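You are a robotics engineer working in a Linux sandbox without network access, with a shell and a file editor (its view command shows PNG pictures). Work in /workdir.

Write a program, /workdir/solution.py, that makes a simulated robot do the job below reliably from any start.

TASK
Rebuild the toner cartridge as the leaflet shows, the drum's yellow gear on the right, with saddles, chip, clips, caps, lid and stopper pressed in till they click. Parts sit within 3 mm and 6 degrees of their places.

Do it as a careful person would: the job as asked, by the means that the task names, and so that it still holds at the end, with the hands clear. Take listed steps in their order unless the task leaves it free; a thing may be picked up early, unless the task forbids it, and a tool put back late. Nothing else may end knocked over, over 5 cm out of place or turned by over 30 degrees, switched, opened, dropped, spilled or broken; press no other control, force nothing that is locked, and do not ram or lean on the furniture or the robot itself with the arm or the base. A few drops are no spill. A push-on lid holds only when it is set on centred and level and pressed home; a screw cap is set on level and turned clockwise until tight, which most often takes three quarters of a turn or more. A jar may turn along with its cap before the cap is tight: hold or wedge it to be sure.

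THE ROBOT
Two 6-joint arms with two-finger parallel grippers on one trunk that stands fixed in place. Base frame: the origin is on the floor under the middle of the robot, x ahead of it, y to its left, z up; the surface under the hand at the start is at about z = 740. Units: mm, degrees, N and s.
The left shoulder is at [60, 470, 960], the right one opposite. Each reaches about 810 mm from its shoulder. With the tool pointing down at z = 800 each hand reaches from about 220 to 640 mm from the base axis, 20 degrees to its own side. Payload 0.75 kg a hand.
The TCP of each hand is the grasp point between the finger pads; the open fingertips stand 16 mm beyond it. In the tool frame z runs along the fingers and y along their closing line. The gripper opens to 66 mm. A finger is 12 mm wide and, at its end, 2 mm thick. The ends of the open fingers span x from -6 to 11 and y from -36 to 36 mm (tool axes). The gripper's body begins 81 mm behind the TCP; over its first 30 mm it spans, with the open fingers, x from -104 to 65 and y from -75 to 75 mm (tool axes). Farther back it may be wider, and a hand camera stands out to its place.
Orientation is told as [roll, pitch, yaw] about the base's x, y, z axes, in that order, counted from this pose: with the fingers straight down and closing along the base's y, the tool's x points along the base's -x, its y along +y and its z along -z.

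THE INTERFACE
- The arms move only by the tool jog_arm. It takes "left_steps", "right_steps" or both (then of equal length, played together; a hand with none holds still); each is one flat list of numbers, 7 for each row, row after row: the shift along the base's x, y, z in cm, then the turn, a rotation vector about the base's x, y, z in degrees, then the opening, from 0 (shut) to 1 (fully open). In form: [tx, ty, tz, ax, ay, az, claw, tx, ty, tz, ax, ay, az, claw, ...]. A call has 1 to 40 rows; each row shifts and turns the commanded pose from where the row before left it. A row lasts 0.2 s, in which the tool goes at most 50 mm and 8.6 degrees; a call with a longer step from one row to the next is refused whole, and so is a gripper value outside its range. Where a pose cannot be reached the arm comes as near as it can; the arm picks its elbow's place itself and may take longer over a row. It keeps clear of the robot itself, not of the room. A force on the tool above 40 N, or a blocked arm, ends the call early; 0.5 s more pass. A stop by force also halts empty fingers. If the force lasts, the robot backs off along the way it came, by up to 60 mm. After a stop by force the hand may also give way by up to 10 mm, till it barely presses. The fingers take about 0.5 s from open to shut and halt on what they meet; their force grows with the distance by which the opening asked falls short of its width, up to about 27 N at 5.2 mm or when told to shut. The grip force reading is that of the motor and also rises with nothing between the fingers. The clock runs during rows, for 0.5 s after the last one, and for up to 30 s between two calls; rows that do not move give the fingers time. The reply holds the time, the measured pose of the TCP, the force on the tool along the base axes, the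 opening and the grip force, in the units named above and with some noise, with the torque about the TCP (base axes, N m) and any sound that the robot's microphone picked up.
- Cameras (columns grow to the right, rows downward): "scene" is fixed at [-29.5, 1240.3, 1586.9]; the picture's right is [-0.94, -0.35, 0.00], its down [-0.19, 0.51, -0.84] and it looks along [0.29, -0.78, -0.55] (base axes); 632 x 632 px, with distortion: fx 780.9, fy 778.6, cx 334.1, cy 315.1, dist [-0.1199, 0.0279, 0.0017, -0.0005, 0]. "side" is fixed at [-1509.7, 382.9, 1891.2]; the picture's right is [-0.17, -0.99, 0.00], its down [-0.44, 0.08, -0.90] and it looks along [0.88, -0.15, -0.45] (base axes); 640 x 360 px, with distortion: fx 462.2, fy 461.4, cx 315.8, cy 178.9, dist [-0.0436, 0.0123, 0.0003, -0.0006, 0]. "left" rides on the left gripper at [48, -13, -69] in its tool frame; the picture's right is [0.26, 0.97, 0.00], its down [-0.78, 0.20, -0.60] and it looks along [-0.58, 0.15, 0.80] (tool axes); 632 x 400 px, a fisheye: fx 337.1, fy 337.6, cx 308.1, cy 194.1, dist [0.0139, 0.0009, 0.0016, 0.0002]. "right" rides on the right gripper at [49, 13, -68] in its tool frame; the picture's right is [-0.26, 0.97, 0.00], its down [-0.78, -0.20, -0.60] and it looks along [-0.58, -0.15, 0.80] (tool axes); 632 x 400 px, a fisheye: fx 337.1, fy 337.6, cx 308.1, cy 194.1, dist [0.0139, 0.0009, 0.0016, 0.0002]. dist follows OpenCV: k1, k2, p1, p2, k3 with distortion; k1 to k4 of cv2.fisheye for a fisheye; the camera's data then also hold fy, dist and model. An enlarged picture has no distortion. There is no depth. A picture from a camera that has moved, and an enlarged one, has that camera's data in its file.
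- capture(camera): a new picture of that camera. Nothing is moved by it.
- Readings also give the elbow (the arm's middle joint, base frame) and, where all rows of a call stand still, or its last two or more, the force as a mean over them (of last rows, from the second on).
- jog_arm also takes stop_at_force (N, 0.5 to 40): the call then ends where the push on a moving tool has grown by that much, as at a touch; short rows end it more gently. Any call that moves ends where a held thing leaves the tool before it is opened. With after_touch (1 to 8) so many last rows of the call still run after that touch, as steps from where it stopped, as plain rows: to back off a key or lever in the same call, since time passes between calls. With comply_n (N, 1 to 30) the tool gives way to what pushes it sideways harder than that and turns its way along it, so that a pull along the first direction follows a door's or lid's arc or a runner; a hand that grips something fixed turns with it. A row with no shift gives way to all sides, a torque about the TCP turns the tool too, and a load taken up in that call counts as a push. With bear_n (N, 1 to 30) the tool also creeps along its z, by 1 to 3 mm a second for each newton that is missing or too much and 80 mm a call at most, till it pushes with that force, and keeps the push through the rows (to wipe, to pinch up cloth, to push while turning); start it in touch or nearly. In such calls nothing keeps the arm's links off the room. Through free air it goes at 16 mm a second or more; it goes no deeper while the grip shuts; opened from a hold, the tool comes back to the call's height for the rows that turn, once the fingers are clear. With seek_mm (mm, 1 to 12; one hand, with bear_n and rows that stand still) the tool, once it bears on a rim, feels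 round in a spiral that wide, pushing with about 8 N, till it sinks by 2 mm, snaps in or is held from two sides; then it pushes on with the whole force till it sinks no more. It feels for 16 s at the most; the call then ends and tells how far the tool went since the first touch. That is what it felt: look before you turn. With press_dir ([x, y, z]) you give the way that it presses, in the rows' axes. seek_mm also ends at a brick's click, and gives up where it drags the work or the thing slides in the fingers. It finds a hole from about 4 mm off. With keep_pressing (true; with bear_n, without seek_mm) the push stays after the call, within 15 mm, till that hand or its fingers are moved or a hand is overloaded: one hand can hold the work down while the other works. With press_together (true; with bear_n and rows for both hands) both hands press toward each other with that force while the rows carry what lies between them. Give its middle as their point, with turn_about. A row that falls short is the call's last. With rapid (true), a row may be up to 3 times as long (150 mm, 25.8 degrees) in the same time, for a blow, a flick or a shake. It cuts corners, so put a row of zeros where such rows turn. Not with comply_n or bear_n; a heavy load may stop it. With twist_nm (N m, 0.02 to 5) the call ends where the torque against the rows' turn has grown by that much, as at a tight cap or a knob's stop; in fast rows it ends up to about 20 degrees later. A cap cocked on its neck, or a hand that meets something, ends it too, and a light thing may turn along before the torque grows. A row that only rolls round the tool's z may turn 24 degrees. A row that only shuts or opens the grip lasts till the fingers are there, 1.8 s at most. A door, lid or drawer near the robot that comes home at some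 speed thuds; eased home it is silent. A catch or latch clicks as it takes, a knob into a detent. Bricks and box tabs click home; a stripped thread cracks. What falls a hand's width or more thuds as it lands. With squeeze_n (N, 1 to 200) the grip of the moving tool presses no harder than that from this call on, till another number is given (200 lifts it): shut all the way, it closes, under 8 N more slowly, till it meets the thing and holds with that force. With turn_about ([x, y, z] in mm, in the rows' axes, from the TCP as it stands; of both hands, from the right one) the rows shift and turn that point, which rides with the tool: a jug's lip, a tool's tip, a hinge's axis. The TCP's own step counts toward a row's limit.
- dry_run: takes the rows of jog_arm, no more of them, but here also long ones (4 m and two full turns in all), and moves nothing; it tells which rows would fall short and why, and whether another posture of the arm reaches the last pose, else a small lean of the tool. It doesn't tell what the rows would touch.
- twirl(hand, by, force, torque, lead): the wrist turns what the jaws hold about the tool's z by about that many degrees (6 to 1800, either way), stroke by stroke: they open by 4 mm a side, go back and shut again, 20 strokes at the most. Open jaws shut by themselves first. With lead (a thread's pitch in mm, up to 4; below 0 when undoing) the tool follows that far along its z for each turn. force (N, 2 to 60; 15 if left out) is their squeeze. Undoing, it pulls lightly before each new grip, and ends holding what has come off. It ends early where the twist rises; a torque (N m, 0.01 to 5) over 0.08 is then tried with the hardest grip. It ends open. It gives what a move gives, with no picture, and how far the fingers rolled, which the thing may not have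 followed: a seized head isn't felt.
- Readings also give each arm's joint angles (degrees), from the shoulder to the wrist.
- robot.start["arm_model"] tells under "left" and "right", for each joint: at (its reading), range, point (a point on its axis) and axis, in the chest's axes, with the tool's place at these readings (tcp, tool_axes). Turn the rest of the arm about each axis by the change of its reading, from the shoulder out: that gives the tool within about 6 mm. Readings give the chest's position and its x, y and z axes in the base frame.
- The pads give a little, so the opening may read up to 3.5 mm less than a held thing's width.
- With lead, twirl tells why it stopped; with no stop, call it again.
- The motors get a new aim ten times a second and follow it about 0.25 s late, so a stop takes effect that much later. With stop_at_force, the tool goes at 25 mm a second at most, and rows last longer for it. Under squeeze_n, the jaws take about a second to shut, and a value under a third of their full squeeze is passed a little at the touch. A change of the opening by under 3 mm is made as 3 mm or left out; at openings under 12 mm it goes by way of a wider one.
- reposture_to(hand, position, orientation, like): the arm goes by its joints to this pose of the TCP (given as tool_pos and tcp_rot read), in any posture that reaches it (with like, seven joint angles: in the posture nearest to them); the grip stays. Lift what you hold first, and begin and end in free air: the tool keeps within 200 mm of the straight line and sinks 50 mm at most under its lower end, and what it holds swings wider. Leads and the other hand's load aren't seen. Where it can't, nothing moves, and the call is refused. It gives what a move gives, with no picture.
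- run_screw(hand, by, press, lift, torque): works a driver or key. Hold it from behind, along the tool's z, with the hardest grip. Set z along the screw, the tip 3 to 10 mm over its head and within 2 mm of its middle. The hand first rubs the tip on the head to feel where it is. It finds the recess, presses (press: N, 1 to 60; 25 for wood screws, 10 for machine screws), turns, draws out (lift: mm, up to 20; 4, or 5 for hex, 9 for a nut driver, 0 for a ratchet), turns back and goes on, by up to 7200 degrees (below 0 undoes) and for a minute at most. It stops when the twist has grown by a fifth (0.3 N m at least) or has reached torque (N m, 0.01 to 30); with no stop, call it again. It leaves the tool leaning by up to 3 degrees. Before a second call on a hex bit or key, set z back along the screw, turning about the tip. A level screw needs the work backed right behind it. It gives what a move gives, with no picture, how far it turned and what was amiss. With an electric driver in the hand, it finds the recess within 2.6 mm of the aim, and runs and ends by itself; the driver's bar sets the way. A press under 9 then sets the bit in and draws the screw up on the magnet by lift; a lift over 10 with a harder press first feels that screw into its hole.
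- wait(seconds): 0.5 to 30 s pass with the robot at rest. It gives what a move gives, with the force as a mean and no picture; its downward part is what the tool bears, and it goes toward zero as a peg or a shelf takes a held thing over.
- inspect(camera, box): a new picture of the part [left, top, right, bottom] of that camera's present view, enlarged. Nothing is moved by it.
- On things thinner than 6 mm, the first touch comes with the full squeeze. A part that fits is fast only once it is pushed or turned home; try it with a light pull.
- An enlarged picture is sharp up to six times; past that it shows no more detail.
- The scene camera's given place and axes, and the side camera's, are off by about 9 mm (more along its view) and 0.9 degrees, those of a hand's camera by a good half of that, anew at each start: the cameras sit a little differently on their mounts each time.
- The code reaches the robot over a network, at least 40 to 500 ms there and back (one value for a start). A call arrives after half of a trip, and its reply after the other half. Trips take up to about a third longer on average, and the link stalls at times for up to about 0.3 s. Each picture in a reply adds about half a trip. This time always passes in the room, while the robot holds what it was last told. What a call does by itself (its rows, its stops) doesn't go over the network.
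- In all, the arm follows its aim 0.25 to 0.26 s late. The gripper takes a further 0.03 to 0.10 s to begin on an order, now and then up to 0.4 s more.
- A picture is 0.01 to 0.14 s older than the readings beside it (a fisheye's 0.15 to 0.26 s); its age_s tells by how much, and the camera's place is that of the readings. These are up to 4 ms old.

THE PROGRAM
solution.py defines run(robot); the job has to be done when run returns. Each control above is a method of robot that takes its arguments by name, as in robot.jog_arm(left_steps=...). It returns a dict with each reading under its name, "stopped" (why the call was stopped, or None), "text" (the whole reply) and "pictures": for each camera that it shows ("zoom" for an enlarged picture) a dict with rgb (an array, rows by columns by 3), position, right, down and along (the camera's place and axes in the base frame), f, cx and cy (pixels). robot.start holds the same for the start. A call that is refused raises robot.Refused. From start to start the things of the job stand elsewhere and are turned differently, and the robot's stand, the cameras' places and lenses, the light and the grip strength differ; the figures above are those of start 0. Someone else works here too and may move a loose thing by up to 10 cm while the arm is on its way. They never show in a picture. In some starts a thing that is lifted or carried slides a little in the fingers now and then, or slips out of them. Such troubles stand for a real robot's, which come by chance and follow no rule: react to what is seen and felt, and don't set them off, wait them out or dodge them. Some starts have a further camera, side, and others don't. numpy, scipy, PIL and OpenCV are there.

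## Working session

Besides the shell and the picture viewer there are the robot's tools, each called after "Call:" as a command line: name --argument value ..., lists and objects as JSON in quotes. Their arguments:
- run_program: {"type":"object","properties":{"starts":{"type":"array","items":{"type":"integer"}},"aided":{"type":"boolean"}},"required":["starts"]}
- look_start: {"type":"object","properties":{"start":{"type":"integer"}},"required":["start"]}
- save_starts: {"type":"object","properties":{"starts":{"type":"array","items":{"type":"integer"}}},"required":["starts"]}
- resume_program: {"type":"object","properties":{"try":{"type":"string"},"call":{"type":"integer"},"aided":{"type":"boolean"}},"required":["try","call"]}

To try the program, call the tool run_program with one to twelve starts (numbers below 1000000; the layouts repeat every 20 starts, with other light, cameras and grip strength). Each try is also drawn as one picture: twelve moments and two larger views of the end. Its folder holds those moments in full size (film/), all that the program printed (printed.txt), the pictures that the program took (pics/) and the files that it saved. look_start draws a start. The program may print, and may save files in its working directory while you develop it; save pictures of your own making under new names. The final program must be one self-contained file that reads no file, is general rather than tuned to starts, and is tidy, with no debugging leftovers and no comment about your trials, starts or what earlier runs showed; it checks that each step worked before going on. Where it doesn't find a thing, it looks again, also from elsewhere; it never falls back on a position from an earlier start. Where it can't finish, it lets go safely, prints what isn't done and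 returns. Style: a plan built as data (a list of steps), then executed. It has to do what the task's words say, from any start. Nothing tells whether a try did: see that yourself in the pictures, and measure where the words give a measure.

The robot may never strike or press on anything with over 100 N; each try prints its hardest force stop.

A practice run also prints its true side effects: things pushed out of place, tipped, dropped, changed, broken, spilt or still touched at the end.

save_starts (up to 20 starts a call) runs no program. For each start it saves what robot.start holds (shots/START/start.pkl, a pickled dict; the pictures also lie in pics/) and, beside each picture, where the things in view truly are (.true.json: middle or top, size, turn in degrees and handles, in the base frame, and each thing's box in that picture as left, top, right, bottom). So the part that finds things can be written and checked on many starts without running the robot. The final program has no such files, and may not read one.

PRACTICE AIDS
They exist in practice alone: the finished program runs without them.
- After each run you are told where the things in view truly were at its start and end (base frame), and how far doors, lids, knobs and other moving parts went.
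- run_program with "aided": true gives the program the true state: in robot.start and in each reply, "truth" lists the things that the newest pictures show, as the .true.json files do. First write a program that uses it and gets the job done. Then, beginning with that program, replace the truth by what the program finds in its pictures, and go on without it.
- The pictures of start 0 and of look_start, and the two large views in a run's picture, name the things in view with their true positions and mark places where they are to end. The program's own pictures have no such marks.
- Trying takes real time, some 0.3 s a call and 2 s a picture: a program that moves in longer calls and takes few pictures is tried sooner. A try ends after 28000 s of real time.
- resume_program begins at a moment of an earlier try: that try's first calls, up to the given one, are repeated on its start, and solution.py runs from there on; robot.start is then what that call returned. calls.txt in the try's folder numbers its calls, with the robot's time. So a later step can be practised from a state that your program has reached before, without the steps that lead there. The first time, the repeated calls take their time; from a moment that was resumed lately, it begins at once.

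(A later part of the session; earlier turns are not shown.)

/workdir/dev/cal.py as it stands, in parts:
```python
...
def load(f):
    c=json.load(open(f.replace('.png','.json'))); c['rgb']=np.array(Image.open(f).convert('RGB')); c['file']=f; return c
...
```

```bash
cd /workdir/dev; cat geo.py cal.py fshell.py true16.py
```

```text
def loft(a,b,smooth=False,quiet=False):
    return dict(a=np.array(a,float),b=np.array(b,float),smooth=smooth,quiet=quiet)
def prism(axis,lo,hi,poly,**k):
    poly=np.array(poly,float)
    return loft(np.insert(poly,axis,lo,1),np.insert(poly,axis,hi,1),**k)
def box(x0,x1,y0,y1,z0,z1,**k): return prism(2,z0,z1,[(x0,y0),(x1,y0),(x1,y1),(x0,y1)],**k)
def rod(axis,lo,hi,r,at=(0,0),r2=None,n=20,**k):
    t=np.arange(n)*2*np.pi/n; ring=np.stack([np.cos(t),np.sin(t)],1)
    return loft(np.insert(at+ring*r,axis,lo,1),np.insert(at+ring*(r if r2 is None else r2),axis,hi,1),smooth=True,**k)
def mark(axis,at,poly,side=1):
    a=np.insert(np.array(poly,float),axis,at,1)
    return dict(a=a,b=a+side*np.eye(3)[axis],mark=True)
def circle(r,at=(0,0),n=20):
    t=np.arange(n)*2*np.pi/n
    return at+r*np.stack([np.cos(t),np.sin(t)],1)
def rect(x0,x1,y0,y1): return [(x0,y0),(x1,y0),(x1,y1),(x0,y1)]
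def mirrored(ps,axis=0):
    m=np.ones(3);m[axis]=-1
    return ps+[dict(p,a=p['a']*m,b=p['b']*m) for p in ps]
def moved(ps,R=np.eye(3),t=(0,0,0)): return [dict(p,a=p['a']@R.T+t,b=p['b']@R.T+t) for p in ps]
def unit(v): return v/np.maximum(np.linalg.norm(v,axis=-1,keepdims=True),1e-12)
def vertices(ps): return np.concatenate([np.r_[p['a'],p['b']] for p in ps])
class Solid:
    def __init__(s,pieces,pitch=1.5):
        s.pieces=pieces; s.V=vertices(pieces); planes=[];first=[];E=[];base=0;np_=0
        for p in pieces:
            a,b=p['a'],p['b'];n=len(a);nx=np.roll(np.arange(n),-1);mid=(a.mean(0)+b.mean(0))/2
            if p.get('mark'):
                planes.append([np.r_[unit(b[0]-a[0]),-1e6]]);first.append(np_)
                E+=[(base+i,base+nx[i],np_,np_,2) for i in range(n-(p['mark']=='open'))]; base+=2*n;np_+=1; continue
            N=np.r_[np.cross(b[nx]-a,b-a[nx]),[np.cross(a,a[nx]).sum(0),np.cross(b,b[nx]).sum(0)]]
            on=np.r_[(a+b+a[nx]+b[nx])/4,[a.mean(0),b.mean(0)]]; N=unit(N); N*=np.sign(((on-mid)*N).sum(1))[:,None]
            planes.append(np.c_[N,(N*on).sum(1)]);first.append(np_)
            if not p['quiet']:
                for i in range(n):
                    E+=[(base+i,base+nx[i],np_+i,np_+n,0),(base+n+i,base+n+nx[i],np_+i,np_+n+1,0),(base+i,base+n+i,np_+i,np_+(i-1)%n,p['smooth'])]
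            base+=2*n;np_+=n+2
        s.planes=np.concatenate(planes);s.first=np.array(first)
        E=np.array(E,int).reshape(-1,5);L=np.linalg.norm(s.V[E[:,1]]-s.V[E[:,0]],axis=1)
        cnt=np.where(L>0.3,np.maximum(1,np.round(L/pitch/np.clip(L/40,1,2))),0).astype(int); e=np.repeat(np.arange(len(E)),cnt)
        w=(np.arange(len(e))-np.repeat(np.cumsum(cnt)-cnt,cnt)+0.5)/cnt[e]; E=E[e]
        P=s.V[E[:,0]]*(1-w[:,None])+s.V[E[:,1]]*w[:,None]; T=unit(s.V[E[:,1]]-s.V[E[:,0]])
        n1,n2=s.planes[E[:,2],:3],s.planes[E[:,3],:3]
        filled=sum(s.inside(P+0.12*(np.cos(t)*n1+np.sin(t)*np.cross(T,n1))).astype(int) for t in (np.arange(24)+0.5)*np.pi/12)
        keep=(E[:,4]==2)|(filled<23)&((filled!=12)|((E[:,4]==1)&~s.inside(P+0.1*unit(n1+n2))))
        s.E,s.w,s.P,s.T,s.n1,s.n2,s.smooth=E[keep],w[keep],P[keep],T[keep],n1[keep],n2[keep],E[keep,4]==1
    def depth(s,P): return np.maximum.reduceat(P@s.planes[:,:3].T-s.planes[:,3],s.first,1).min(1)
    def inside(s,P): return s.depth(P)<0
    def blocks(s,eye,P,grow=-0.04):
        gap=(s.planes[:,3]+grow-s.planes[:,:3]@eye).astype('f4'); rate=((P-eye)@s.planes[:,:3].T).astype('f4')
        t=gap/np.where(np.abs(rate)<1e-7,1e-7,rate)
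        tin=np.maximum.reduceat(np.where(rate<=-1e-7,t,0),s.first,1); tout=np.minimum.reduceat(np.where(rate>-1e-7,t,1),s.first,1)
        return (tin<np.minimum(tout,1)).any(1)
    def facing(s,eye):
        f1,f2=((eye-s.P)*s.n1).sum(1)>0,((eye-s.P)*s.n2).sum(1)>0
        return np.flatnonzero(np.where(s.smooth,f1!=f2,f1|f2))
def prep(rgb,blur=0.8):
    return cv2.GaussianBlur(np.sqrt(rgb.astype('f4')/255+0.01),(0,0),blur)
def profiles(img,uv,nrm,R,tang=(-2,0,2)):
    d=np.arange(-R-1,R+2,dtype='f4'); t=np.stack([-nrm[:,1],nrm[:,0]],1); acc=0
    for k in tang:
        xy=((uv+k*t)[:,None]+d[None,:,None]*nrm[:,None]).astype('f4')
        acc=acc+cv2.remap(img,xy[...,0],xy[...,1],cv2.INTER_LINEAR,borderMode=cv2.BORDER_REPLICATE)
    acc/=len(tang)
    return np.linalg.norm(acc[:,2:]-acc[:,:-2],axis=2)
def nearest_edge(g,floor=0.012):
    R=(g.shape[1]-1)//2; d=np.arange(-R,R+1)
    peak=np.zeros_like(g,bool); peak[:,1:-1]=(g[:,1:-1]>=g[:,:-2])&(g[:,1:-1]>g[:,2:])
    sc=peak*(g>floor)*np.sqrt(g)*np.exp(-0.5*(d/(0.6*R))**2); k=np.clip(sc.argmax(1),1,2*R-1); i=np.arange(len(g))
    a,b,c=g[i,k-1],g[i,k],g[i,k+1]
    off=d[k]+np.clip(0.5*(a-c)/np.minimum(a-2*b+c,-1e-9),-.5,.5)
    return off,np.where(sc.max(1)>0,b/(b+3*floor),0)
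def oriented(img,step):
    small=cv2.GaussianBlur(cv2.resize(img,None,fx=1/step,fy=1/step,interpolation=cv2.INTER_AREA),(0,0),0.6)
    gx,gy=cv2.Sobel(small,-1,1,0)/4,cv2.Sobel(small,-1,0,1)/4; maps=[]
    for a in np.arange(8)*np.pi/8:
        c,s=np.float32(np.cos(a)),np.float32(np.sin(a))
        g=np.maximum(np.linalg.norm(c*gx+s*gy,axis=2)-1.5*np.linalg.norm(c*gy-s*gx,axis=2),0)
        maps.append(cv2.GaussianBlur(cv2.dilate(g/(g+0.06),np.ones((3,3))),(0,0),1.0))
    return np.array(maps)
def slide(maps,step,uv,nrm,reach):
    r=int(np.ceil(reach/step)); M=np.pad(maps,((0,0),(r,r),(r,r)),constant_values=0.15)
    b=np.round(np.arctan2(nrm[:,1],nrm[:,0])/(np.pi/8)).astype(int)%8
    c=np.clip(np.round((uv+0.5)/step-0.5).astype(int),0,np.array(maps.shape[:0:-1])-1)
    return np.lib.stride_tricks.sliding_window_view(M,(2*r+1,2*r+1),(1,2))[b,c[:,1],c[:,0]].mean(0),r
for _f in ('base','kin','geo'): exec(open(f'/workdir/dev/{_f}.py').read())
from PIL import Image, ImageDraw
import glob
from scipy.optimize import least_squares
def load(f):
    c=json.load(open(f.replace('.png','.json'))); c['rgb']=np.array(Image.open(f).convert('RGB')); c['file']=f; return c
def pc(c,X):
    return project(dict(c,position=[0,0,0],right=[1,0,0],down=[0,1,0],along=[0,0,1]),X)
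class View:
    def __init__(s,f,R,p,mask=None):
        s.c=load(f);s.R=R;s.p=p;s.img=prep(s.c['rgb']);s.mask=mask
    def uv(s,X): return pc(s.c,(X-s.p)@s.R.T)
    def vis(s,S,others=()):
        i=S.facing(s.p); uv=s.uv(S.P[i]); H,W=s.img.shape[:2]
        k=(uv>3).all(1)&(uv[:,0]<W-4)&(uv[:,1]<H-4)&((S.P[i]-s.p)@s.R[2]>10); i=i[k]
        if s.mask is not None: i=i[~s.mask[uv[k,1].astype(int),uv[k,0].astype(int)]]
        for o in (S,)+tuple(others): i=i[~o.blocks(s.p,S.P[i])]
        return i
def overlay(views,make,par,out='/workdir/dev/m.png',cols=3,gamma=0.6,up=1,crop=None,pitch=0.7):
    ims=[]
    for n,v in enumerate(views):
        S=Solid(make(dict(par,**getattr(v,'extra',{}))),pitch)
        a=((v.c['rgb']/255.)**gamma*255).astype('uint8'); uv=v.uv(S.P[v.vis(S)]); u=up
        if crop=='auto':
            m=(uv.min(0)+uv.max(0))/2; h=np.ptp(uv,axis=0).max()*0.6; cr=[m[0]-h,m[1]-h,2*h]
        elif crop: cr=crop[n]
        else: cr=[0,0,a.shape[1]]
        u=632*up/cr[2]
        a=cv2.warpAffine(a,np.array([[u,0,-cr[0]*u],[0,u,-cr[1]*u]],float),(int(632*up),int(632*up)),flags=cv2.INTER_CUBIC)
        for x,y in (uv-cr[:2])*u: cv2.circle(a,(int(round(x*16)),int(round(y*16))),10,(255,0,0),-1,cv2.LINE_AA,4)
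        ims.append(a)
    while len(ims)%cols: ims.append(ims[0]*0)
    Image.fromarray(np.concatenate([np.concatenate(ims[k:k+cols],1) for k in range(0,len(ims),cols)])).save(out)
def fit(views,make,par,free,radii=(10,8,6,5,4,3,3),sig=2.0,pitch=1.0,posesig=(10,30),verbose=True,sel=None):
    par=dict(par);par0=dict(par); nf=len(free)
    gs=[getattr(v,'group',n) for n,v in enumerate(views)]; G_=sorted(set(gs),key=str); ng=len(G_)
    for R in radii:
        cache={}
        def model(ex):
            key=tuple(ex.items())
            if key not in cache:
                pp=dict(par,**ex); S=Solid(make(pp),pitch); dP=[]
                for k in free:
                    dV=(vertices(make(dict(pp,**{k:par[k]+0.01})))-S.V)/0.01
                    dP.append(dV[S.E[:,0]]*(1-S.w[:,None])+dV[S.E[:,1]]*S.w[:,None])
                cache[key]=S,dP
            return cache[key]
        Js=[];rs=[];ws=[]
        for n,v in enumerate(views):
            S,dP=model(getattr(v,'extra',{})); n=G_.index(gs[n])
            i=v.vis(S)
            if sel: i=i[sel(S.P[i])]
            P=S.P[i];uv=v.uv(P);t=unit(v.uv(P+0.05*S.T[i])-uv);nr=np.stack([-t[:,1],t[:,0]],1)
            off,w=nearest_edge(profiles(v.img,uv,nr,R+1))
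            G=np.stack([((v.uv(P+0.01*e)-uv)*nr).sum(1)/0.01 for e in np.eye(3)],1)
            J=np.zeros((len(i),nf+6*ng))
            for a in range(nf): J[:,a]=(G*dP[a][i]).sum(1)
            J[:,nf+6*n:nf+6*n+3]=np.cross(P-v.p,G)/57.3; J[:,nf+6*n+3:nf+6*n+6]=-G
            Js.append(J);rs.append(off);ws.append(w)
        J,r,w0=np.concatenate(Js),np.concatenate(rs),np.concatenate(ws)
        pr=np.r_[np.full(nf,1/sig**2),np.tile(np.repeat(1/np.array(posesig,float)**2,3),ng)]*10
        b0=np.r_[[par0[k]-par[k] for k in free],np.zeros(6*ng)]; x=np.zeros(J.shape[1])
        for it in range(6):
            e=r-J@x; w=w0/(1+(e/(R/4.))**2); H=(J.T*w)@J+np.diag(pr); x=np.linalg.solve(H,(J.T*w)@r+pr*b0)
        for a,k in enumerate(free): par[k]+=x[a]
        for n,v in enumerate(views):
            n=G_.index(gs[n]); y=x[nf+6*n:nf+6*n+6]; v.R=v.R@Rot.from_rotvec(y[:3]/57.3).as_matrix(); v.p=v.p+y[3:]
    if verbose:
        sd=np.sqrt(np.diag(np.linalg.inv(H)))*3
        print('median res',np.median(np.abs(e[w0>0])).round(2),'inl',np.mean((np.abs(e)<1)&(w0>0)).round(2))
        if free: print(', '.join(f'{k}={par[k]:.2f}'+(f'(±{sd[a]:.1f})' if sd[a]>0.25 else '') for a,k in enumerate(free)))
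    return par
def coarse(v,S,reach=120,step=4,rolls=(-6,-3,0,3,6),scales=(0.94,1,1.06),centre=None):
    maps=oriented(v.img,step); i=v.vis(S); i=i[::max(1,len(i)//500)]; P=S.P[i]; ctr=P.mean(0); best=[]
    R0_,p0=v.R,v.p; ax=unit(ctr-p0)
    for ro in rolls:
        for sc in scales:
            v.R=R0_@Rot.from_rotvec(ax*np.radians(ro)).as_matrix(); v.p=ctr+(p0-ctr)*sc
            uv=v.uv(P);t=unit(v.uv(P+0.05*S.T[i])-uv); m,r=slide(maps,step,uv,np.stack([-t[:,1],t[:,0]],1),reach)
            k=np.unravel_index(m.argmax(),m.shape); d=(np.array(k[::-1])-r)*step
            z=(ctr-v.p)@v.R[2]; best.append((m.max(),v.R,v.p-(v.R[0]*d[0]+v.R[1]*d[1])*z/v.c['f']))
    s,v.R,v.p=max(best,key=lambda b:b[0]); return s
def tagged(run,pat):
    run=glob.glob(f'/workdir/runs/{run}_*')[0]; idx=json.load(open(run+'/index.json')); fs=sorted(glob.glob(run+'/pics/*zoom.png'))
    return [f.replace('/workdir/','') for f,t in zip(fs,idx) if any(p in t for p in pat.split('|'))]
def mkview(f,Robj,tobj):
    c=json.load(open(f.replace('.png','.json')))
    return View(f,camR(c)@Robj,Robj.T@(np.array(c['position'])-tobj))
exec(open('/workdir/dev/cal.py').read())
par=dict(W=132,Y0=-58,Y1=58,fz=4,fw=-55,fh=20,ex=122.5,ty=-35,th=37,tc=31,ch=2,ay=-15,aw=4,az=23,by=6,bw=3,bz=21,ty1=20,dy0=20,dy1=23,dh=30,hx=129,by1=55,
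 pegx=127.5,peg1=-26.7,peg2=13.7,pegr=2.2,pegr2=1.7,pegz=43,gx=118,gy=39,gw=3,gz=12,gh=21,gc=16,gch=2,px=112.5,py=-46,pw=6,ph=27,pinr=2.5,pinz=35,pinz2=38.5,pinr2=1.5,
 sx=109,sy=-26,sw=6.5,sl=7.5,st=2,sh=7,cx=-71,cy=-67,cw=10.5,cl=4.5,ct=2,chh=12,cb=3,cbw=15,cby=-74.6,ribh=0.8,ribw=0.7,rib0=16,rib=32.2,z0=0)
def shell(p):
    globals().update({'_'+k:v for k,v in p.items()}); g=type('P',(),p)
    def tower(x0,x1,y0,y1,c0,c1,zc,zt): return [prism(0,x0,x1,[(y0,g.fz),(y1,g.fz),(y1,zc),(y1-c1,zt),(y0+c0,zt),(y0,zc)])]
    def frame(x,y,w,l,t,z0,z1): 
        wall=lambda c,h,k:[(c+k*h,z0),(c+k*(h+t),z0),(c+k*(h+t),z1),(c+k*(h+g.fl),z1),(c+k*h,z1-g.fd)]
        return [prism(1,y-l-t,y+l+t,wall(x,w,k)) for k in(-1,1)]+[prism(0,x-w,x+w,wall(y,l,k)) for k in(-1,1)]
    end=[box(g.ex,g.W,g.fw,g.ty,g.fz,g.fh)]+tower(g.ex,g.W,g.ty,g.ay-g.aw,0,g.ch,g.tc,g.th)+tower(g.ex,g.W,g.ay+g.aw,g.by-g.bw,g.ch,g.ch,g.tc,g.th)+tower(g.ex,g.W,g.by+g.bw,g.ty1,g.ch,0,g.tc,g.th)+[box(g.ex,g.W,g.ty1,g.dy0,g.fz,g.lz)]
    end+=[box(g.ex,g.W,g.ay-g.aw,g.ay+g.aw,g.fz,g.az),box(g.ex,g.W,g.by-g.bw,g.by+g.bw,g.fz,g.bz),box(g.hx,g.W,g.dy0,g.Y1,g.fz,g.dh)]
    end+=tower(g.gx,g.hx,g.dy1,g.gy-g.gw,0,g.gch,g.gc,g.gh)+tower(g.gx,g.hx,g.gy+g.gw,g.by1,g.gch,0,g.gc,g.gh)+[box(g.gx,g.hx,g.gy-g.gw,g.gy+g.gw,g.fz,g.gz)]
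    end+=[rod(2,g.th,g.pegz,g.pegr,(g.pegx,y),g.pegr2,12) for y in (g.peg1,g.peg2)]
    end+=[box(g.px-g.pw,g.px+g.pw,g.py-g.pw,g.py+g.pw,g.fz,g.ph),rod(2,g.ph,g.pinz,g.pinr,(g.px,g.py),n=12),rod(2,g.pinz,g.pinz2,g.pinr,(g.px,g.py),g.pinr2,12)]
    end+=frame(g.sx,g.sy,g.sw,g.sl,g.st,g.fz,g.sh)
    end+=[box(g.rib0+k*g.rib-g.ribw,g.rib0+k*g.rib+g.ribw,g.fw,g.dy0,g.fz,g.fz+g.ribh) for k in range(3)]
    return mirrored(end)+[box(-g.W,g.W,g.Y0,g.Y1,g.z0,g.fz),box(-g.W,g.W,g.Y0,g.fw,g.fz,g.fh),box(-g.hx,g.hx,g.dy0,g.dy1,g.fz,g.dh),box(-g.hx,g.hx,g.by1,g.Y1,g.fz,g.dh),
       box(g.cx-g.cbw,g.cx+g.cbw,g.cby,g.Y0,g.z0,g.cb)]+frame(g.cx,g.cy,g.cw,g.cl,g.ct,g.cb,g.chh)
if __name__=='__main__':
    p0,vp=pickle.load(open('dev/shell.pkl','rb')); par.update(p0)
    if 'fl' not in p0: par.update(fl=1.2,fd=2,ty1=16,lz=30,ribw=0.7,dy0=19.5,Y1=57.6,sw=6.5,sl=7.5,st=2.4,cw=10.5,cl=4.5,ct=2.8,cb=3,pinr=2.4,pinr2=1.5,pinz=38.5,pinz2=41,gz=13,gc=21,z0=0.5)
    views=[View(f,*vp[f]) for f in vp]; S=Solid(shell(par))
    for f in tagged('008','chippocket|endL|endR'):
        if f not in vp:
            v=mkview(f,rz(-91),np.array([452,20,740.])+rz(-91)@[0,9.5,0]); print(f,coarse(v,S)); views.append(v)
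    free=[k for k in par if k not in('W','z0')]
    par=fit(views,shell,par,[],radii=(10,8,6,4))
    par=fit(views,shell,par,free,radii=(8,6,6,5,4,3,3))
    pickle.dump((par,{v.c['file']:(v.R,v.p) for v in views}),open('dev/shell.pkl','wb'))
    overlay([views[k] for k in (9,10,12,14,15,16)],shell,par,gamma=0.5,up=0.85)
exec(open('/workdir/dev/cal.py').read())
np.set_printoptions(precision=2,suppress=True,linewidth=170)
def rv(x): return Rot.from_rotvec(x,degrees=True).as_matrix()
MOUNT=pickle.load(open('/workdir/dev/mount.pkl','rb'))
CAL={'left':([-0.59,0.05,0.01,1.27,0.38,-1.4],[8.09,-3.74,-3.03],[-0.25,-0.13,0.08],[0.3,-1.16,0.92]),'right':([0.67,1.05,-1.06,-3.,1.24,-3.14],[1.35,2.57,-9.86],[-0.31,0.2,-0.11],[-0.64,-0.78,1.])}
def truetool(h,p,R): return fk(h,ik(h,p,R)+CAL[h][0])
def truecam(f,h=None):
    c=json.load(open(f.replace('.png','.json')))
    if h is None:
        g=[x for x in sorted(glob.glob(f.rsplit('/',1)[0]+'/*.png')) if x<=f and 'zoom' not in x][-1]; h=g.split('_')[-1][:-4]
    R=camR(c).T@MOUNT[h][1]; R=Rot.from_matrix(R).as_matrix(); p=np.array(c['position'])-CAL[h][3]-R@MOUNT[h][0]
    p,R=truetool(h,p,R)
    return MOUNT[h][1]@rv(CAL[h][2]).T@R.T,p+R@(MOUNT[h][0]+CAL[h][1])
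def trueview(f,Ro,to,h=None):
    A,c=truecam(f,h); return View(f,A@Ro,Ro.T@(c-to))
```

```bash
cd /workdir/dev; cat base.py kin.py photo.py fhand.py fkin4.py; cat fkin.py; python3 -c "
import pickle
print(pickle.load(open('fing.pkl','rb')))
print({k:round(v,2) for k,v in pickle.load(open('shell.pkl','rb'))[0].items()})"; cat ffing.py
```

```text
import numpy as np, cv2, json, pickle
from scipy.spatial.transform import Rotation as Rot
R0=np.diag([-1.,1.,-1.])
def rpy2R(rpy): return Rot.from_euler('xyz',rpy,degrees=True).as_matrix()@R0
def R2rpy(R): return Rot.from_matrix(R@R0).as_euler('xyz',degrees=True)
def camR(p): return np.array([p['right'],p['down'],p['along']],float)
def project(p,X):
    X=np.atleast_2d(np.asarray(X,float)); c=(X-np.array(p['position']))@camR(p).T
    f=p['f']; fy=p.get('fy',f); m=p.get('model')
    if m=='fisheye':
        r=np.hypot(c[:,0],c[:,1]); th=np.arctan2(r,c[:,2]); k=p['dist']
        td=th*(1+k[0]*th**2+k[1]*th**4+k[2]*th**6+k[3]*th**8); s=td/np.maximum(r,1e-9)
        x,y=c[:,0]*s,c[:,1]*s
    else:
        x,y=c[:,0]/c[:,2],c[:,1]/c[:,2]
        if m=='radial':
            k1,k2,p1,p2,k3=p['dist']; r2=x*x+y*y; g=1+k1*r2+k2*r2*r2+k3*r2**3
            x,y=x*g+2*p1*x*y+p2*(r2+2*x*x),y*g+p1*(r2+2*y*y)+2*p2*x*y
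    return np.stack([f*x+p['cx'],fy*y+p['cy']],1)
class Bot:
    def __init__(s,robot):
        s.r=robot; s.last=robot.start; s.cmd={}; s.claw={'left':1.,'right':1.}
        for h in('left','right'): s.cmd[h]=s.pose(h)
    def pose(s,h): return np.array(s.last[h+'_tool_pos'],float),rpy2R(s.last[h+'_tcp_rot'])
    def move(s,h,p,R=None,claw=None,step=40,rstep=8,**kw):
        p0,R0_=s.cmd[h]; R=R0_ if R is None else R
        if claw is not None: s.claw[h]=claw
        d=np.asarray(p,float)-p0; rv=Rot.from_matrix(R@R0_.T).as_rotvec(degrees=True)
        n=int(max(1,np.ceil(np.linalg.norm(d)/step),np.ceil(np.linalg.norm(rv)/rstep)))
        row=list(d/n/10)+list(rv/n)+[s.claw[h]]
        while n>0:
            k=min(n,40); s.last=s.r.jog_arm(**{h+'_steps':[float(v) for v in row]*k},**kw); n-=k
        s.cmd[h]=(np.asarray(p,float),R)
        return s.last
    def cap(s,c):
        r=s.r.capture(camera=c); s.pic=r['pictures'][c]; s.rep=r; return s.pic
    def zoom(s,c,pic,X,half):
        u,v=project(pic,X)[0]; H,W=pic['rgb'].shape[:2]
        u=np.clip(u,half,W-half);v=np.clip(v,half,H-half)
        r=s.r.inspect(camera=c,box=[int(u-half),int(v-half),int(u+half),int(v+half)]); s.rep=r
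        return r['pictures']['zoom']
CAM={'left':(np.array([48,-13,-69.]),np.array([[0.26,0.97,0],[-0.78,0.20,-0.60],[-0.58,0.15,0.80]])),
     'right':(np.array([49,13,-68.]),np.array([[-0.26,0.97,0],[-0.78,-0.20,-0.60],[-0.58,-0.15,0.80]]))}
def lookpose(h,X,dist,rpy):
    R=rpy2R(rpy); c,A=CAM[h]
    d=np.array([-0.35,0.05*np.sign(-c[1]),0.93]); d/=np.linalg.norm(d)
    return np.asarray(X,float)-R@(c+d*dist),R
def thing(rep,name,k=0):
    return [t for t in rep['truth'] if t['name']==name][k]
SIDE={'left':-1.,'right':1.}
def rx(a): c,s=np.cos(np.radians(a)),np.sin(np.radians(a)); return np.array([[1,0,0],[0,c,-s],[0,s,c]])
def ry(a): c,s=np.cos(np.radians(a)),np.sin(np.radians(a)); return np.array([[c,0,s],[0,1,0],[-s,0,c]])
def rz(a): c,s=np.cos(np.radians(a)),np.sin(np.radians(a)); return np.array([[c,-s,0],[s,c,0],[0,0,1]])
RFIX=np.array([[0,0,1.],[0,1,0],[-1,0,0]])
L1=np.hypot(300,60);L2=300.;L3=200.;A1=np.degrees(np.arctan2(60,300))
def shoulder(h): return np.array([60.,-470*SIDE[h],960.])
def fk(h,q):
    s=SIDE[h]; A=rz(s*q[0]); e=shoulder(h)+A@ry(q[1]+A1)@[0,0,L1]
    B=A@ry(q[1]+q[2]-90); w=e+B[:,0]*L2
    R=B@rx(s*q[3])@ry(q[4])@rx(s*q[5])@RFIX
    return w+L3*R[:,2],R
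def ik(h,p,R,near=None):
    s=SIDE[h]; w=np.asarray(p,float)-L3*R[:,2]-shoulder(h); d=np.linalg.norm(w)
    if d>L1+L2-0.01: return None
    ph=np.degrees(np.arctan2(w[1],w[0])); el=np.degrees(np.arctan2(w[2],np.hypot(w[0],w[1])))
    q2=90-el-np.degrees(np.arccos((L1**2+d*d-L2**2)/(2*L1*d)))-A1
    q3=180+A1-np.degrees(np.arccos((L1**2+L2**2-d*d)/(2*L1*L2)))
    M=(rz(ph)@ry(q2+q3-90)).T@R@RFIX.T
    q5=np.degrees(np.arccos(np.clip(M[0,0],-1,1)))
    q4=np.degrees(np.arctan2(M[1,0],-M[2,0])); q6=np.degrees(np.arctan2(M[0,1],M[0,2]))
    return np.array([s*ph,q2,q3,s*q4,q5,s*q6])
def j6(a): return np.array([a[0],a[1],a[3],a[4],a[5],a[6]],float)
QLO=np.array([-170,-100,25,-170,-100,-170.]);QHI=np.array([170,68,175,170,122,170.])
BODY=np.array([[x,y,z] for x in(-104,65) for y in(-75,75) for z in(-81,-111)]+[[x,y,16] for x in(-6,11) for y in(-36,36)],float)
def ok(h,p,R,zmin=800):
    q=ik(h,p,R)
    if q is None or (q<QLO).any() or (q>QHI).any() or q[4]<12: return None
    if (p+BODY@R.T)[:,2].min()<zmin: return None
    return q
def viewpose(h,X,v,dist,zmin=800,xmax=640):
    v=np.array(v,float);v/=np.linalg.norm(v); c,A=CAM[h]
    d=np.array([-0.40,0.13*np.sign(-c[1]),0.90]); d/=np.linalg.norm(d)
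    Ra=Rot.align_vectors([v],[d])[0].as_matrix(); best=None
    for a in range(0,360,10):
        R=Rot.from_rotvec(v*np.radians(a)).as_matrix()@Ra; p=np.asarray(X,float)-R@(c+d*dist)
        q=ok(h,p,R,zmin)
        if q is None or (p+BODY@R.T)[:,0].max()>xmax or (p+BODY@R.T)[:,0].min()<190: continue
        cost=abs(q[3])+0.3*abs(q[5])+2*max(0,50-q[2])+0.5*abs(q[4]-80)
        if best is None or cost<best[0]: best=(cost,p,R,q)
    return best
def jmove(b,h,qs,claw=None):
    if claw is not None: b.claw[h]=claw
    p0,R0_=b.cmd[h]; q0=ik(h,p0,R0_); rows=[]
    for q1 in qs:
        dq=np.abs(q1-q0); n=int(np.ceil(max(dq.max()/3.2,np.hypot(dq[1]+dq[2]+dq[4],dq[0]+dq[3]+dq[5])/8,(dq[0]+dq[1]+dq[2])/4.5,1)))
        for k in range(1,n+1):
            p,R=fk(h,q0+(q1-q0)*k/n)
            rows.append([float(x) for x in list((p-p0)/10)+list(Rot.from_matrix(R@R0_.T).as_rotvec(degrees=True))+[b.claw[h]]]); p0,R0_=p,R
        q0=q1
    for k in range(0,len(rows),40):
        b.last=b.r.jog_arm(**{h+'_steps':sum(rows[k:k+40],[])})
    b.cmd[h]=(p0,R0_)
def visit(b,h,p,R):
    p0,R0_=b.cmd[h]
    def up(p,R):
        for dz in (70,50,30,0):
            q=ik(h,p+[0,0,dz],R)
            if q is not None and q[2]>20: return q
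    jmove(b,h,[up(p0,R0_),up(p,R),ik(h,p,R)])
def viewpose2(h,X,v,dist,zmin):
    v=np.array(v,float);v/=np.linalg.norm(v); c,A=CAM[h]; best=None
    for ang in (20,28,36,46,56):
        d=np.array([-np.sin(np.radians(ang)),0.27*np.sin(np.radians(ang))*np.sign(-c[1]),np.cos(np.radians(ang))]); d/=np.linalg.norm(d)
        Ra=Rot.align_vectors([v],[d])[0].as_matrix()
        for a in range(0,360,10):
            R=Rot.from_rotvec(v*np.radians(a)).as_matrix()@Ra; p=np.asarray(X,float)-R@(c+d*dist)
            q=ok(h,p,R,zmin); B=p+BODY@R.T
            if q is None or B[:,0].max()>620 or B[:,0].min()<190: continue
            cost=abs(q[3])+0.3*abs(q[5])+2*max(0,50-q[2])+0.5*abs(q[4]-80)+ang
            if best is None or cost<best[0]: best=(cost,p,R,q)
    return best
def session(b,views):
    park={'left':np.array([300,420,980.]),'right':np.array([300,-420,980.])}
    visit(b,'right',park['right'],rpy2R([0,0,0])); prev='left'; plan=[]; index=[]
    for tag,X,v,dist,half in views:
        opts=[(r[0],h,r) for h in('left','right') for r in [viewpose2(h,X,v,dist,800)] if r]
        if not opts: print('no',tag,np.round(v,1)); continue
        _,h,r=min(opts,key=lambda o:o[0]); plan.append((h,tag,X,r,half))
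    for h,tag,X,r,half in sorted(plan,key=lambda o:o[0]):
        if h!=prev: visit(b,prev,park[prev],rpy2R([0,0,0])); prev=h
        visit(b,h,r[1],r[2]); b.r.wait(seconds=0.5)
        pic=b.cap(h); b.zoom(h,pic,X,half); index.append(tag)
    json.dump(index,open('index.json','w'))
def dirn(az,el): return np.array([np.cos(np.radians(az))*np.cos(np.radians(el)),np.sin(np.radians(az))*np.cos(np.radians(el)),-np.sin(np.radians(el))])
exec(open('/workdir/dev/true16.py').read())
import re
def hand(p):
    y=p['gap']/2
    fing=[loft([(7.3,y,16),(-2.3,y,16),(-2.3,y+1.6,16),(7.3,y+1.6,16)],[(24,y+3.5,-28),(-17,y+3.5,-28),(-15,y+19,-28),(20,y+19,-28)]),
      loft([(24,y+3.5,-28),(-17,y+3.5,-28),(-15,y+19,-28),(20,y+19,-28)],[(24,y+4,-45),(-24,y+4,-45),(-24,y+22,-45),(24,y+22,-45)]),box(-18,24,y+2,y+20,-68,-45)]
    return mirrored(fing,1)+[box(-18,24,-74,74,-98,-66),box(42,65,3,25,-88,-66),prism(1,-22,22,[(-98.5,-95.7),(-60.5,-113.5),(-70,-134),(-108,-116.5)]),box(-22,28,-25,25,-165,-98)]
log=open('runs/010_start16/log.txt').read(); P=[eval(x) for x in re.findall(r'right_tool_pos: (.*)',log)]; Q=[eval(x) for x in re.findall(r'right_tcp_rot: (.*)',log)]; G=[eval(x) for x in re.findall(r'right_finger_gap: (.*)',log)]
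views=[]
for f,p,q,g in zip(tagged('010','far'),P,Q,G):
    t,R=truetool('right',np.array(p),rpy2R(q)); v=trueview(f,R,t,'left'); v.extra={'gap':g}; views.append(v)
overlay([views[k] for k in(0,1,2,3,4,5)],hand,{},gamma=0.5,up=1,pitch=1.5)
exec(open('/workdir/dev/fkin2.py').read().split("if __name__")[0])
MOUNT={h:(np.array([47.8,12.67*SIDE[h],-69.45]),Rot.from_matrix(np.array([d['mount'][1] for d in D['012_start3'][1] if d['h']==h])).mean().as_matrix()) for h in SIDE}
def rv(x): return Rot.from_rotvec(x,degrees=True).as_matrix()
def model(run,h,feats,show=False):
    sh,data=D[run]; ds=[d for d in data if d['h']==h and d['q'][0]>0.57]
    Q=np.array([ik(h,np.array(d['pos']),rpy2R(d['rot'])) for d in ds])
    for q,d in zip(Q,ds):
        if d['q1'][4]<0: q[:]=d['q1']
    T=np.array([torque(h,q) for q in Q]); s=np.array([d['s'] for d in ds])
    F=[(n,j,fn(Q,T,s)[:,j]) for n,js,fn in feats for j in js]
    def f(x):
        Ro=rz(sh['yaw']+x[14]); to=np.array(sh['centre'][:2]+[740.])+Ro@[0,9.5,0]+[x[12],x[13],x[15]]; o=[]
        dq=np.tile(x[:6],(len(ds),1))
        for k,(n,j,v) in enumerate(F): dq[:,j]+=x[16+k]*v
        for d,q in zip(ds,Q+dq):
            p,R=fk(h,q); c=p+R@(MOUNT[h][0]+x[6:9]); A=MOUNT[h][1]@rv(x[9:12]).T@R.T
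            At=d['R']@Ro.T; ct=to+Ro@d['p']
            e=Rot.from_matrix(At.T@A).as_rotvec(degrees=True); tip=R@(np.array([0,0,16])-MOUNT[h][0])
            o.append(np.r_[ct+rv(e)@tip-c-tip,e*3])
        return np.r_[np.ravel(o),x[:6]*.2,x[6:9]*.1,x[9:12]*1,x[12:16]*[2,2,2,2],x[16:]*.1]
    r=least_squares(f,np.zeros(16+len(F)),loss='soft_l1'); x=r.x; E=r.fun[:6*len(ds)].reshape(-1,6)/[1,1,1,3,3,3]
    print(run,h,len(ds),'mad',1.48*np.median(np.abs(E),0),'off',x[:6],'mount',x[6:12],'shell',x[12:16]); print('      ',' '.join(f'{n}{j+1}={v:.2f}' for (n,j,_),v in zip(F,x[16:])))
    if show: print(np.c_[E,Q,T[:,3:]])
    return x,E,Q,T
if __name__=='__main__':
  for name,feats in (('offsets',[]),('sag',[('t',(1,2,3,4),lambda Q,T,s:T-T.mean(0))]),('sag+dir+play',[('t',(1,2,3,4),lambda Q,T,s:T-T.mean(0)),('s',range(6),lambda Q,T,s:s),('p',(3,4,5),lambda Q,T,s:np.tanh(T/[1,1,1,.05,.05,.01]))])):
    print(name)
    for run in D:
        for h in SIDE: model(run,h,feats)
exec(open('/workdir/dev/fshell.py').read().split("if __name__")[0])
import sys
par.update(pickle.load(open('dev/shell.pkl','rb'))[0]); par['ribw']=0.7; S=Solid(shell(par),2.0)
def hand(gap):
    y=gap/2
    return mirrored([loft([(3.5,y,16),(-6,y,15),(-6,y+1.6,15),(3.5,y+1.6,16)],[(19,y+3,-22),(-18,y+3,-22),(-14,y+17,-22),(13,y+17,-22)]),box(-26,21,y+3,y+30,-66,-22)],1)
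def quality(v,S):
    i=v.vis(S);P=S.P[i];uv=v.uv(P);t=unit(v.uv(P+0.05*S.T[i])-uv);off,w=nearest_edge(profiles(v.img,uv,np.stack([-t[:,1],t[:,0]],1),3))
    return np.mean((np.abs(off)<0.7)&(w>0)),len(i)
def fingermask(v,h,Rt,pt,grow=7):
    H=Solid(hand(66),50); c=v.c; u,w=np.meshgrid(np.arange(0,632,8)+4,np.arange(0,632,8)+4)
    d=np.stack([(u-c['cx'])/c['f'],(w-c['cy'])/c['f'],0*u+1],-1).reshape(-1,3)@camR(c)@Rt; eye=Rt.T@(np.array(c['position'])-pt)+[-3,0,0]
    return cv2.resize(H.blocks(eye,eye+d*300,grow).reshape(79,79).astype('u1'),(632,632),interpolation=0)>0
if __name__=='__main__':
  for run in sys.argv[1:]:
    sh,data=pickle.load(open(f'runs/{run}/data.pkl','rb')); fs=sorted(glob.glob(f'runs/{run}/pics/*zoom.png'))
    Ro=rz(sh['yaw']); to=np.array(sh['centre'][:2]+[740.])+Ro@[0,9.5,0]; views=[]
    for f,d in zip(fs,data):
        v=mkview(f,Ro,to); Rt=rpy2R(d['rot']); v.mask=fingermask(v,d['h'],Rt,np.array(d['pos']))
        d['mount']=(Rt.T@(np.array(v.c['position'])-d['pos']),camR(v.c)@Rt); d['file']=f
        coarse(v,S,reach=100,rolls=(-6,-3,0,3,6),scales=(.92,.96,1,1.04,1.08))
        fit([v],shell,par,[],radii=(10,7,5,4,3,2,2),pitch=2.0,verbose=False)
        d['R'],d['p'],d['q']=v.R,v.p,quality(v,S); views.append(v)
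    print(run,[round(d['q'][0],2) for d in data])
    pickle.dump((sh,data),open(f'dev/kin_{run}.pkl','wb'))
  overlay(views[::10],shell,par,gamma=0.5,up=0.8)
{'xa': 3.5, 'za': 16, 'ya': np.float64(0.1767031087341629), 'xb': np.float64(-5.983507422891226), 'zb': np.float64(15.15579830544311), 'yb': np.float64(-0.07605199358057994), 'xc': np.float64(11.90926327355133), 'yc': np.float64(16.142893163717403), 'xk': np.float64(-17.358214851876756), 'yk': np.float64(3.1019903127060933), 'xd': np.float64(3.5694906515514346), 'yd': np.float64(1.5826514943369054), 'zd': np.float64(16.274635921616007), 'gap': 66}
{'W': 132, 'Y0': np.float64(-60.79), 'Y1': np.float64(58.28), 'fz': np.float64(3.95), 'fw': np.float64(-58.13), 'fh': np.float64(21.67), 'ex': np.float64(121.95), 'ty': np.float64(-36.95), 'th': np.float64(40.03), 'tc': np.float64(36.93), 'ch': np.float64(1.97), 'ay': np.float64(-16.89), 'aw': np.float64(4.41), 'az': np.float64(27.95), 'by': np.float64(4.16), 'bw': np.float64(3.4), 'bz': np.float64(23.92), 'ty1': np.float64(16.69), 'dy0': np.float64(20.13), 'dy1': np.float64(22.05), 'dh': np.float64(31.95), 'hx': np.float64(128.9), 'by1': np.float64(55.24), 'pegx': np.float64(127.54), 'peg1': np.float64(-28.89), 'peg2': np.float64(12.22), 'pegr': np.float64(2.27), 'pegr2': np.float64(1.38), 'pegz': np.float64(47.04), 'gx': np.float64(117.4), 'gy': np.float64(39.24), 'gw': np.float64(3.38), 'gz': np.float64(12.82), 'gh': np.float64(23.97), 'gc': np.float64(20.06), 'gch': np.float64(2.46), 'px': np.float64(112.04), 'py': np.float64(-48.5), 'pw': np.float64(6.17), 'ph': np.float64(29.68), 'pinr': np.float64(2.08), 'pinz': np.float64(39.36), 'pinz2': np.float64(41.11), 'pinr2': np.float64(1.87), 'sx': np.float64(107.94), 'sy': np.float64(-27.94), 'sw': np.float64(6.27), 'sl':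 np.float64(7.27), 'st': np.float64(2.6), 'sh': np.float64(8.98), 'cx': np.float64(-69.84), 'cy': np.float64(-69.05), 'cw': np.float64(10.31), 'cl': np.float64(4.28), 'ct': np.float64(3.07), 'chh': np.float64(11.92), 'cb': np.float64(3.77), 'cbw': np.float64(16.07), 'cby': np.float64(-77.11), 'ribh': np.float64(0.99), 'ribw': np.float64(0.0), 'rib0': np.float64(16.1), 'rib': np.float64(32.17), 'z0': 0.5, 'fl': np.float64(0.98), 'fd': np.float64(1.62), 'lz': np.float64(29.94)}
exec(open('/workdir/dev/cal.py').read())
par=dict(xa=3.5,za=16,ya=0,xb=-4.2,zb=14,yb=0,xc=19,yc=17,xk=-17,yk=0,xd=3.5,yd=1.6,zd=16,gap=66)
def fingers(p):
    g=type('P',(),p); y=g.gap/2
    a=np.array([(g.xc,y+g.yc,-20),(g.xd,y+g.yd,g.zd),(g.xa,y+g.ya,g.za),(g.xb,y+g.yb,g.zb),(g.xk,y+g.yk,-20)])
    return mirrored([dict(a=a,b=a+[1,0,0],mark='open')],1)
def toolview(f,h):
    c,A=CAM[h]; return View(f,Rot.from_matrix(A).as_matrix(),c.copy())
if __name__=='__main__':
    idx=json.load(open(glob.glob('runs/010*/index.json')[0])); views=[]
    # hand-picked corners to start from
    pts={'left':{'D':[(1,0,392,235),(1,1,815,224),(-1,0,93,167),(-1,1,628,181)],'A':[(1,0,388,237),(1,1,811,225),(-1,0,100,169),(-1,1,636,184)],'B':[(1,0,373,266),(1,1,796,257),(-1,0,100,197),(-1,1,631,211)]}}
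    for h in('left','right'):
        vs=[]
        for f,t in zip(tagged('010','own'+h),[t for t in idx if 'own'+h in t]):
            v=toolview(f,h); v.extra={'gap':float(t.split()[1])}; v.group=h; vs.append(v)
        vs=vs[:2]
        vs[0].p=vs[0].p+{'left':[4.4,-2.7,-3],'right':[-2.2,2.9,-7.6]}[h]
        for v in vs: v.R,v.p=vs[0].R,vs[0].p
        views+=vs
    par.update(xc=17,yc=12,xk=-15,yk=0)
    par=fit(views,fingers,par,['yc','xk'],radii=(30,24,20,16,12,10),posesig=(.05,.5),pitch=.4,sig=10)
    par=fit(views,fingers,par,[k for k in par if k not in('gap','xa','za')],radii=(16,14,12,10,8,6,5,4,3),posesig=(.1,10),sig=3,pitch=.3)
    for v in views[::2]: print(v.p-CAM[v.group][0],Rot.from_matrix(toolview(v.c['file'],v.group).R.T@v.R).as_rotvec(degrees=True))
    pickle.dump(par,open('dev/fing.pkl','wb'))
    overlay(views,fingers,par,gamma=0.6,up=1,cols=2)
```

View /workdir/start0/pics/000_scene.png

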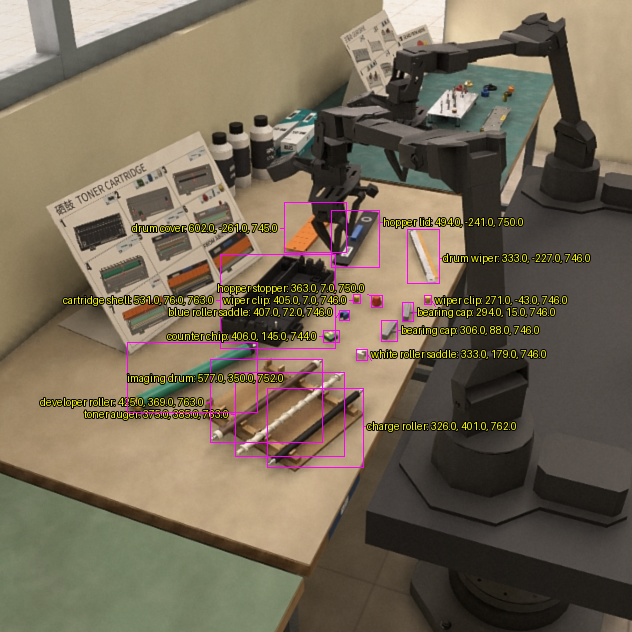

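```bash
cd /workdir; cat dev/sheet.py; cat runs/008_start16/index.json; echo; cat runs/009_start16/index.json; echo; python3 -c "
import json
for t in json.load(open('shots/16/pics/000_scene.true.json'))['things']: print(t)
"; ls shots/16/pics
```

```text
import sys,glob,json,numpy as np
from PIL import Image, ImageDraw
run=glob.glob(f'/workdir/runs/{sys.argv[1]}_*')[0]; idx=json.load(open(run+'/index.json')); fs=sorted(glob.glob(run+'/pics/*zoom.png'))
cols=int(sys.argv[2]); gam=float(sys.argv[3]); crop=int(sys.argv[4]); ims=[]
for pat in sys.argv[5:]:
  for f,t in zip(fs,idx):
    if pat in t:
        a=(np.asarray(Image.open(f).convert('RGB'))/255.)**gam*255; o=(632-crop)//2
        i=Image.fromarray(a[o:o+crop,o:o+crop].astype('uint8')); ImageDraw.Draw(i).text((3,3),f.split('/')[-1][:3]+' '+t,fill=(255,0,255)); ims.append(i)
M=Image.new('RGB',(crop*cols,crop*((len(ims)+cols-1)//cols)))
for k,i in enumerate(ims): M.paste(i,((k%cols)*crop,(k//cols)*crop))
M.save('/workdir/dev/m.png')
["white roller saddle0", "white roller saddle0", "white roller saddle0", "blue roller saddle0", "blue roller saddle0", "blue roller saddle0", "wiper clip1", "bearing cap0", "chippocket", "chippocket", "endL", "endR", "endL", "white roller saddle0", "blue roller saddle0", "counter chip0", "counter chip0", "wiper clip1", "wiper clip1", "wiper clip1", "hopper stopper0", "hopper stopper0", "hopper stopper0", "hopper stopper0", "bearing cap0", "bearing cap0", "bearing cap0", "bearing cap1", "bearing cap1", "chippocket", "endL", "endR", "endR"]
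["charge roller all", "charge roller end", "charge roller end", "toner auger all", "toner auger end", "toner auger end", "developer roller all", "developer roller end", "developer roller end", "imaging drum all", "imaging drum end", "imaging drum end", "drum cover end", "hopper lid end", "drum wiper all", "drum wiper end", "drum wiper end", "drum wiper end", "drum wiper side", "drum cover all", "drum cover end", "drum cover end", "drum cover end", "drum cover side", "hopper lid all", "hopper lid end", "hopper lid end", "hopper lid end", "hopper lid side"]
{'name': 'cartridge shell', 'centre': [452.0, 20.0, 763.0], 'size': [264.0, 135.0, 47.0], 'yaw': -91.0, 'tilt': 0, 'foot_top_z': [740.0, 787.0], 'box': [286, 269, 382, 313]}
{'name': 'charge roller', 'centre': [311.0, 276.0, 762.0], 'size': [228.0, 12.0, 12.0], 'yaw': -71.0, 'tilt': 11, 'foot_top_z': [755.0, 769.0], 'box': [194, 319, 279, 343]}
{'name': 'toner auger', 'centre': [360.0, 292.0, 763.0], 'size': [254.0, 14.0, 14.0], 'yaw': -71.0, 'tilt': 9, 'foot_top_z': [755.0, 771.0], 'box': [188, 303, 280, 329]}
{'name': 'developer roller', 'centre': [409.0, 309.0, 763.0], 'size': [262.0, 14.0, 14.0], 'yaw': -71.0, 'tilt': 9, 'foot_top_z': [755.0, 771.0], 'box': [186, 288, 277, 313]}
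{'name': 'imaging drum', 'centre': [459.0, 326.0, 768.0], 'size': [262.0, 24.0, 24.0], 'yaw': -71.0, 'tilt': 4, 'foot_top_z': [755.0, 781.0], 'box': [184, 272, 273, 300]}
{'name': 'drum wiper', 'centre': [341.0, -397.0, 746.0], 'size': [240.0, 27.0, 12.0], 'yaw': 29.0, 'tilt': 0, 'foot_top_z': [740.0, 752.0], 'box': [455, 296, 517, 364]}
{'name': 'drum cover', 'centre': [503.0, -320.0, 745.0], 'size': [268.0, 48.0, 10.0], 'yaw': -90.0, 'tilt': 0, 'foot_top_z': [740.0, 750.0], 'box': [402, 275, 491, 290]}
{'name': 'white roller saddle', 'centre': [307.0, 114.0, 746.0], 'size': [12.0, 14.0, 15.0], 'yaw': 85.0, 'tilt': 90, 'foot_top_z': [740.0, 752.0], 'box': [294, 333, 301, 339]}
{'name': 'wiper clip', 'centre': [423.0, -208.0, 746.0], 'size': [13.0, 13.0, 13.0], 'yaw': 97.0, 'tilt': 0, 'foot_top_z': [740.0, 753.0]}
{'name': 'bearing cap', 'centre': [318.0, -42.0, 746.0], 'size': [12.0, 52.0, 20.0], 'yaw': 168.0, 'tilt': 90, 'foot_top_z': [740.0, 752.0], 'box': [347, 327, 367, 336]}
{'name': 'blue roller saddle', 'centre': [332.0, 46.0, 746.0], 'size': [12.0, 14.0, 15.0], 'yaw': -117.0, 'tilt': 90, 'foot_top_z': [740.0, 752.0], 'box': [320, 324, 327, 333]}
{'name': 'wiper clip', 'centre': [345.0, -162.0, 746.0], 'size': [13.0, 13.0, 13.0], 'yaw': 109.0, 'tilt': 0, 'foot_top_z': [740.0, 753.0]}
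{'name': 'bearing cap', 'centre': [258.0, -93.0, 750.0], 'size': [12.0, 52.0, 20.0], 'yaw': -28.0, 'tilt': 0, 'foot_top_z': [740.0, 760.0], 'box': [367, 346, 387, 361]}
{'name': 'counter chip', 'centre': [262.0, -16.0, 744.0], 'size': [20.0, 8.0, 22.0], 'yaw': 178.0, 'tilt': 90, 'foot_top_z': [740.0, 748.0], 'box': [343, 348, 352, 356]}
{'name': 'hopper lid', 'centre': [574.0, -284.0, 750.0], 'size': [264.0, 38.0, 21.0], 'yaw': 87.0, 'tilt': 0, 'foot_top_z': [740.0, 761.0], 'box': [389, 256, 474, 272]}
{'name': 'hopper stopper', 'centre': [335.0, -242.0, 750.0], 'size': [22.0, 22.0, 21.0], 'yaw': -112.0, 'tilt': 0, 'foot_top_z': [740.0, 761.0], 'box': [426, 323, 434, 332]}
000_left.json
000_left.png
000_left.true.json
000_right.json
000_right.png
000_right.true.json
000_scene.json
000_scene.png
000_scene.true.json
000_side.json
000_side.png
000_side.true.json
```

```bash
cd /workdir; python3 dev/sheet.py 008 5 0.8 380 saddle chip0 clip stopper cap
```

```text
(no output)
```

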